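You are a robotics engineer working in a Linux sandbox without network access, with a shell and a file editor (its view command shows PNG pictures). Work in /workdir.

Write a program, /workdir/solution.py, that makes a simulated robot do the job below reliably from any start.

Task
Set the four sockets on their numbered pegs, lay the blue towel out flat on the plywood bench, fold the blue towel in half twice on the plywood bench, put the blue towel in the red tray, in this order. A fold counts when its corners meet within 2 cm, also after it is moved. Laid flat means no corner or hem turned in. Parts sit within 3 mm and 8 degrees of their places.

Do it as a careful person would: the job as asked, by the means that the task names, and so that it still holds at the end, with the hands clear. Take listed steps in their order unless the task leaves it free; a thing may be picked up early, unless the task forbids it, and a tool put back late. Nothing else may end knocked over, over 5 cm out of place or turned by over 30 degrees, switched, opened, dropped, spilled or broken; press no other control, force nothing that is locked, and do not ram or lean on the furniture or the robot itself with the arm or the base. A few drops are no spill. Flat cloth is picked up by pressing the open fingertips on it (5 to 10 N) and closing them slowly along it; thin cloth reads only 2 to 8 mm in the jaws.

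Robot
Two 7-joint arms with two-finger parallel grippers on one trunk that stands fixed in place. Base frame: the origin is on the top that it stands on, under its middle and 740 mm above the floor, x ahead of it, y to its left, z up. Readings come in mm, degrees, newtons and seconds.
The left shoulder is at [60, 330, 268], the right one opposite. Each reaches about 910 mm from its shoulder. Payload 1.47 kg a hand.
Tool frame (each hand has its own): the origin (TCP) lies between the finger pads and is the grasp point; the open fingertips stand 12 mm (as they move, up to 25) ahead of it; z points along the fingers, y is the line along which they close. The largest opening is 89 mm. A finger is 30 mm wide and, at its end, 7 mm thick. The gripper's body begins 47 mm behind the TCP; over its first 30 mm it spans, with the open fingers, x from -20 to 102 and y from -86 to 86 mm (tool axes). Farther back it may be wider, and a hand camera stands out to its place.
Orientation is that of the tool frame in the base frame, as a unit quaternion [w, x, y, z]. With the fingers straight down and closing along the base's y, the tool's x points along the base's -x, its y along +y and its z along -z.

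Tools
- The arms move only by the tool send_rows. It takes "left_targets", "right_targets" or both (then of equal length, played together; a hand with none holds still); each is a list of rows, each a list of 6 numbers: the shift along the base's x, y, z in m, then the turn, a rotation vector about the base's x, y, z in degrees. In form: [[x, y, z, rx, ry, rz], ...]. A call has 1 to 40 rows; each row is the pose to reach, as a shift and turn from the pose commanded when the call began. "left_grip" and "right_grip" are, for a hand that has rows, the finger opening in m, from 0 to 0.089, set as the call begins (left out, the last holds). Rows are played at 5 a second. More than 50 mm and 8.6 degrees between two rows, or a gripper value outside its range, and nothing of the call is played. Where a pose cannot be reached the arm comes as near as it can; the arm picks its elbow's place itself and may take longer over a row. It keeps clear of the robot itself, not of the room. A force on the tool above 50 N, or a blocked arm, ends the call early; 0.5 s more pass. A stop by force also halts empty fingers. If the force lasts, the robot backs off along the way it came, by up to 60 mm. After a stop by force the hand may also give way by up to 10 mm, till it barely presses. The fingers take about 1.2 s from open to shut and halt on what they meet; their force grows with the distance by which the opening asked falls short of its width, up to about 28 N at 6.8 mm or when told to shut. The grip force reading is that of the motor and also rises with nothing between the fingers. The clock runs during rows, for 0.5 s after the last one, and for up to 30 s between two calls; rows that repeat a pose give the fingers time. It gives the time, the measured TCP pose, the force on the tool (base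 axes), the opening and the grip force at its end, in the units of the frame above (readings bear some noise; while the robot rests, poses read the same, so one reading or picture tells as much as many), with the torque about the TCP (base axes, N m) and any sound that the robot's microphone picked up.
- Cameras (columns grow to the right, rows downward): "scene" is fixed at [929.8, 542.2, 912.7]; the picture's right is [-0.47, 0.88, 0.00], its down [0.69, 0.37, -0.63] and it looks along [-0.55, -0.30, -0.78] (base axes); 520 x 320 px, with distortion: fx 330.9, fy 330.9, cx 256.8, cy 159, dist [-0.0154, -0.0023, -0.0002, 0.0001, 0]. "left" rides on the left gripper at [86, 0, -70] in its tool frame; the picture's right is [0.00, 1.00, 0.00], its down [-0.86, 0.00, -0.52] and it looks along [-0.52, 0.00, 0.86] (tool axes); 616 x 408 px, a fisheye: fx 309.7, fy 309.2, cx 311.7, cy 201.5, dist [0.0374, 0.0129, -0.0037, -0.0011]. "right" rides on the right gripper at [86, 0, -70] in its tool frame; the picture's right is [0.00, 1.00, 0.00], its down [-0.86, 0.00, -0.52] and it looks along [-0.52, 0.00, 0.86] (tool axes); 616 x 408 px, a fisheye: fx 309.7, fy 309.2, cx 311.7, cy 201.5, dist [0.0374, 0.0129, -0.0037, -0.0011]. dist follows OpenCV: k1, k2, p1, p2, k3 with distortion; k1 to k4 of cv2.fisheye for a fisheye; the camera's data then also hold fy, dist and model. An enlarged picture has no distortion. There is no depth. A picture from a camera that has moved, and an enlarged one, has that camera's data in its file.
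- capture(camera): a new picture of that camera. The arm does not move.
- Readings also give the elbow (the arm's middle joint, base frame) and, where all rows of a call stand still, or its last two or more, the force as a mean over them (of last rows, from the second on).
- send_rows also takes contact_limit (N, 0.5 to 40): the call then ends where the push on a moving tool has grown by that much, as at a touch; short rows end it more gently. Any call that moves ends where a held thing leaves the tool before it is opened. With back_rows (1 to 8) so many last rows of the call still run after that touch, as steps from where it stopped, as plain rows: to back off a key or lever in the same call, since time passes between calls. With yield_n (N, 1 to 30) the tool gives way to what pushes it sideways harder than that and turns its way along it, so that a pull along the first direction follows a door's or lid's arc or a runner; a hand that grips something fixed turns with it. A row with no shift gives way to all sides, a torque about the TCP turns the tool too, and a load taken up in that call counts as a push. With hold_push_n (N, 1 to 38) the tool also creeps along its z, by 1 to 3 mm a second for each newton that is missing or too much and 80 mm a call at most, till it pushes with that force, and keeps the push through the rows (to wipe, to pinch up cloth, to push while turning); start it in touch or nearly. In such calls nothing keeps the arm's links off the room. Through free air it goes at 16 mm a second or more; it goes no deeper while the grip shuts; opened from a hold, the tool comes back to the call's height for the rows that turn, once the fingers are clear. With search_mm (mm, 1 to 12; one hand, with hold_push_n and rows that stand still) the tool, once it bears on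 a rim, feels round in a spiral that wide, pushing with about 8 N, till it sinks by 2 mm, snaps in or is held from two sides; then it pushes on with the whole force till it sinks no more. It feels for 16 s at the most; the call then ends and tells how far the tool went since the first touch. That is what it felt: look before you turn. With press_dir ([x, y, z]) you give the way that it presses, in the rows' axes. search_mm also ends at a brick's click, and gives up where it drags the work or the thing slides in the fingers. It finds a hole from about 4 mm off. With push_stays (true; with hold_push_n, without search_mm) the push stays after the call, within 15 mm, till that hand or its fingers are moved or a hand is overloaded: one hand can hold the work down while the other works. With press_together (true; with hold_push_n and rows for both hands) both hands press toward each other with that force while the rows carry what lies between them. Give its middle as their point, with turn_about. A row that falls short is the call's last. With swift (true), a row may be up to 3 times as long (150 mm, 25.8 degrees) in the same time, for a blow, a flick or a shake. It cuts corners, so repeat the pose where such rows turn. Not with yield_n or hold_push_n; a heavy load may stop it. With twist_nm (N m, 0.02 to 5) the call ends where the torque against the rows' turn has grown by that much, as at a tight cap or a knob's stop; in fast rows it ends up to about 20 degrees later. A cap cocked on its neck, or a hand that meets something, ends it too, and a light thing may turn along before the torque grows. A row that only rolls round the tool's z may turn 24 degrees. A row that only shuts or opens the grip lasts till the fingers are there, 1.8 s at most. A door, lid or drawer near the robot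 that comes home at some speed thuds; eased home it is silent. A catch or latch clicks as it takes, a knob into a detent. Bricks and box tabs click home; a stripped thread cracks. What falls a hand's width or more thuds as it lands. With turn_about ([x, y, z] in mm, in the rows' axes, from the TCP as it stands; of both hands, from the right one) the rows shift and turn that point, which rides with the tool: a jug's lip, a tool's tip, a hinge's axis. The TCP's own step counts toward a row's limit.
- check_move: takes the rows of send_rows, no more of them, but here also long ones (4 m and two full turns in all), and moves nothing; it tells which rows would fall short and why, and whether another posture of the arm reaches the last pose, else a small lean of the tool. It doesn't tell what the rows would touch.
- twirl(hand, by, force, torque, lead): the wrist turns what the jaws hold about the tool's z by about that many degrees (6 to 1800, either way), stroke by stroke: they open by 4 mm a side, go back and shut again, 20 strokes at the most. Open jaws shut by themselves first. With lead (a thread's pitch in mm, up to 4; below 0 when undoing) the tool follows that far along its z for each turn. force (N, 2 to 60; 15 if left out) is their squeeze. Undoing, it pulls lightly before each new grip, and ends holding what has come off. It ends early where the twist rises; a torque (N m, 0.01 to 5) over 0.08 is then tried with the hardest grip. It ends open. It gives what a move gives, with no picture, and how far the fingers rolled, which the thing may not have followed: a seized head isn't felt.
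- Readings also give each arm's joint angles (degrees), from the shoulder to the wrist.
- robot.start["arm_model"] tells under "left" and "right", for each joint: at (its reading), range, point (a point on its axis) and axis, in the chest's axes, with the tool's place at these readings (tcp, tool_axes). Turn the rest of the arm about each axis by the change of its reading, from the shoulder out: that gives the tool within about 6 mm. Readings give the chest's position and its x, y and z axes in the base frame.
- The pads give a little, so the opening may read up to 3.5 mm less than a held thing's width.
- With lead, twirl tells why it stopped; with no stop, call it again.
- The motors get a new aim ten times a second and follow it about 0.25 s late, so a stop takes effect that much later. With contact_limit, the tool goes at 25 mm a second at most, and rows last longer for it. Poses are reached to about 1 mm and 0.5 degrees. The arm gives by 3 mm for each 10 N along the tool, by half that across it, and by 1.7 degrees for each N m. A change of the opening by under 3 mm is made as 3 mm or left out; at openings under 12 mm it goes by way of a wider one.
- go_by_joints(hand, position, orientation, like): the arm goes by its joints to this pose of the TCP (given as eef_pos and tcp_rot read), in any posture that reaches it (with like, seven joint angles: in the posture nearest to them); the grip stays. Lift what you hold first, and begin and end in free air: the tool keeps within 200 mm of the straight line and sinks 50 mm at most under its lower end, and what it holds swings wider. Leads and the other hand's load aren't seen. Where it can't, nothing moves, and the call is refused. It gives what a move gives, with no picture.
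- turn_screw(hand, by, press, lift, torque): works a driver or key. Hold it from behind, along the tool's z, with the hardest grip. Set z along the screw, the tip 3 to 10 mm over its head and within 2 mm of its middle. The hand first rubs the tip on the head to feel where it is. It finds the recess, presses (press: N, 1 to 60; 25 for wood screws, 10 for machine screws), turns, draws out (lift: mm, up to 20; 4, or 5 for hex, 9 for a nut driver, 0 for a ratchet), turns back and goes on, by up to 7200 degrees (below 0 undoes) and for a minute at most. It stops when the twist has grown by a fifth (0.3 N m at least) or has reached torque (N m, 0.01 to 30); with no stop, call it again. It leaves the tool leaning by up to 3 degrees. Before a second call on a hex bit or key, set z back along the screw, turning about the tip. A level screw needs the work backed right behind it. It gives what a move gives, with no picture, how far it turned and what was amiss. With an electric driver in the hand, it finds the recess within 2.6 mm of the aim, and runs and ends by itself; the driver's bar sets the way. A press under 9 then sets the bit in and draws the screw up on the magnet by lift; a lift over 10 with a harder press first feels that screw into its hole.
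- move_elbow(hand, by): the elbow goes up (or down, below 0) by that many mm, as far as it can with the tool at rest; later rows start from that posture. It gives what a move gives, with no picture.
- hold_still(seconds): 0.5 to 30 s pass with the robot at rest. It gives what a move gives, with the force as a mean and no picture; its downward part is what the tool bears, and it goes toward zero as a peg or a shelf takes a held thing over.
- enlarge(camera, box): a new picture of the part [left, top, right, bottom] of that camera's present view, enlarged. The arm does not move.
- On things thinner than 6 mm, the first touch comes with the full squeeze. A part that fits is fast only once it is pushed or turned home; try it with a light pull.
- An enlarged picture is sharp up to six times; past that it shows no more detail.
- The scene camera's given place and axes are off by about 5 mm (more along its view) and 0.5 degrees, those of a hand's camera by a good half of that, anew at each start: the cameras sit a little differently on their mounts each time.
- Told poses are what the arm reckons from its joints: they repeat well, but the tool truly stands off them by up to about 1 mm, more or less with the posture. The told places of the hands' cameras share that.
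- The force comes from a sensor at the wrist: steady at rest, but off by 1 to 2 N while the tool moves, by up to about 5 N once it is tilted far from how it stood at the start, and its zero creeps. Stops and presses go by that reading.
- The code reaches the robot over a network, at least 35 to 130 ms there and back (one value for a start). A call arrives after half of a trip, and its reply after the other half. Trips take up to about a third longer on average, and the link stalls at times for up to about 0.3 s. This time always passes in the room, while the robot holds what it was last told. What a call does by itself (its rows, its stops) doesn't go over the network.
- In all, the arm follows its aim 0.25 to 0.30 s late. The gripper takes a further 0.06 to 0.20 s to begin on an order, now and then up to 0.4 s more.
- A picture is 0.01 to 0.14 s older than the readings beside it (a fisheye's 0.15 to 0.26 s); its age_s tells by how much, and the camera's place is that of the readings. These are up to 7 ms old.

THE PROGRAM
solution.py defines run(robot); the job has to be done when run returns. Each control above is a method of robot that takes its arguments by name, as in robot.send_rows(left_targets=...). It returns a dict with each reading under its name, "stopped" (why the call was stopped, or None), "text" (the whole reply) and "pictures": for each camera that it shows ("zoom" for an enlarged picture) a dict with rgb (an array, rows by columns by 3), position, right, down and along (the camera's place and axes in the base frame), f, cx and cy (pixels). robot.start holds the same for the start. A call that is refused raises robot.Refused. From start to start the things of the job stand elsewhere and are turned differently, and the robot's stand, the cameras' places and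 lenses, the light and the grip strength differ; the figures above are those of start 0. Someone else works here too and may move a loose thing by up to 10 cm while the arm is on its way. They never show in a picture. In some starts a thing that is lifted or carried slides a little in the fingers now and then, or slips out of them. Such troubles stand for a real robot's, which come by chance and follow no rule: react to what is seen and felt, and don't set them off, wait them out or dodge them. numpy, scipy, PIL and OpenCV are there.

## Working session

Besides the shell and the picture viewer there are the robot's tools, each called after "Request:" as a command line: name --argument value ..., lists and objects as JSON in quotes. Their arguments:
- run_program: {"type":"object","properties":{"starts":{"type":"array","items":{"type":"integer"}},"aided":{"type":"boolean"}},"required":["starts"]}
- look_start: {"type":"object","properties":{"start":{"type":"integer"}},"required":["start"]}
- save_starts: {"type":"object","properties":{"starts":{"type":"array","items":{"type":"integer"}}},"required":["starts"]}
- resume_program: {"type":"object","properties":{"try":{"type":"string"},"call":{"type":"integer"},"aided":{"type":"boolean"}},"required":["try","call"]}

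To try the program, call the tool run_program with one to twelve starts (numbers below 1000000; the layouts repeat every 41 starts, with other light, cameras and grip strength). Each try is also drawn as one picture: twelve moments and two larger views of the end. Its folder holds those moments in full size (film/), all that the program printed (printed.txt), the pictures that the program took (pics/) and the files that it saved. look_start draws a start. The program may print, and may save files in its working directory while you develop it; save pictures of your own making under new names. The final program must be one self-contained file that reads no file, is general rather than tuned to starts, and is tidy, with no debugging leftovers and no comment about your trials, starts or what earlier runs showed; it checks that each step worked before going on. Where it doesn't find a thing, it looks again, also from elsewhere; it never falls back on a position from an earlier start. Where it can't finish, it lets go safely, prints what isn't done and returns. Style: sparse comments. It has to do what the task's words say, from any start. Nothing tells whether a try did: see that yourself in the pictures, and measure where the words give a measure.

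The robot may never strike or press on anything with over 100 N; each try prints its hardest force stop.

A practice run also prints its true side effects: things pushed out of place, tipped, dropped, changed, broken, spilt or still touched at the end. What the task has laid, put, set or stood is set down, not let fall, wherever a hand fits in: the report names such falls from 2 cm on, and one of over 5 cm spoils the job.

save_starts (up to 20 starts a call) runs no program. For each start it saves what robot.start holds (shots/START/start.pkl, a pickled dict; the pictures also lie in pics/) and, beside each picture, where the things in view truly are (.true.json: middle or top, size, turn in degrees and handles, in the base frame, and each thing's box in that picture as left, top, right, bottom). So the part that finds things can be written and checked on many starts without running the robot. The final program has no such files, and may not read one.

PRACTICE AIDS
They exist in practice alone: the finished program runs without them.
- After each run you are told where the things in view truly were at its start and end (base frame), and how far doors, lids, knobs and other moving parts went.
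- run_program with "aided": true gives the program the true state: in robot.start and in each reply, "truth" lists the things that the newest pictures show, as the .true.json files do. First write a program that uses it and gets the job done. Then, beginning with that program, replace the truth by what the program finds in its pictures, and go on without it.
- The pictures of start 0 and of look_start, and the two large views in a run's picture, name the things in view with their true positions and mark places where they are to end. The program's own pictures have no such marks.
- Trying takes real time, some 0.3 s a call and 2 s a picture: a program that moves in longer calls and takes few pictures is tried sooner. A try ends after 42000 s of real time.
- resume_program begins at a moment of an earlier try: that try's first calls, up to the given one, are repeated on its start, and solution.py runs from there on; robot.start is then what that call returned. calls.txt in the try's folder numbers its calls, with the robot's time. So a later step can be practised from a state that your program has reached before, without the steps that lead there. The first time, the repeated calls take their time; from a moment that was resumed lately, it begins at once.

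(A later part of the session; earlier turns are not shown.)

```bash
cd /workdir; python3 tmp/wv2.py > tmp/wv2.txt; echo rc $?; awk '$1=="tray" && /last/ {print $2,$3,$NF}' tmp/wv2.txt | paste - - -; awk '$1=="bench" {print $NF}' tmp/wv2.txt | sort | uniq -c; cmp solution.py sol_141.py
```

```text
rc 0
0.35 138_327 done/done/done	0.37 138_335 done/done/done	0.38 139_343 done/done/done
0.38 136_317 done/done/done	0.40 139_339 done/done/done	0.44 136_334 done/done/done
0.45 139_340 done/done/done	0.46 138_331 done/done/done	0.46 136_321 done/done/done
0.48 136_316 done/done/done	0.50 138_324 done/done/done	0.51 138_322 done/done/done
0.54 138_326 done/done/done	0.56 138_323 done/done/done	0.59 138_328 done/done/done
0.64 136_319 done/done/done	0.65 138_333 done/done/done	0.71 136_312 done/done/done
0.72 136_318 done/done/done	0.72 139_338 done/done/done	0.74 139_341 done/done/done
0.83 139_337 done/done/done	0.85 136_313 done/done/done	0.93 136_311 done/done/done
0.95 136_320 done/done/done	0.97 139_347 done/done/done	1.19 139_342 open_out/open_out/warn
1.26 139_346 open_out/open_out/warn	1.26 138_332 open_out/open_out/warn	1.44 139_336 open_out/open_out/warn
1.47 139_344 open_out/open_out/warn	1.49 138_329 open_out/open_out/warn	1.82 139_345 open_out/open_out/warn
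      1 open_out/open_out/open_out
      7 open_out/open_out/stow
      4 open_out/stow/stow
     30 stow/stow/stow
```

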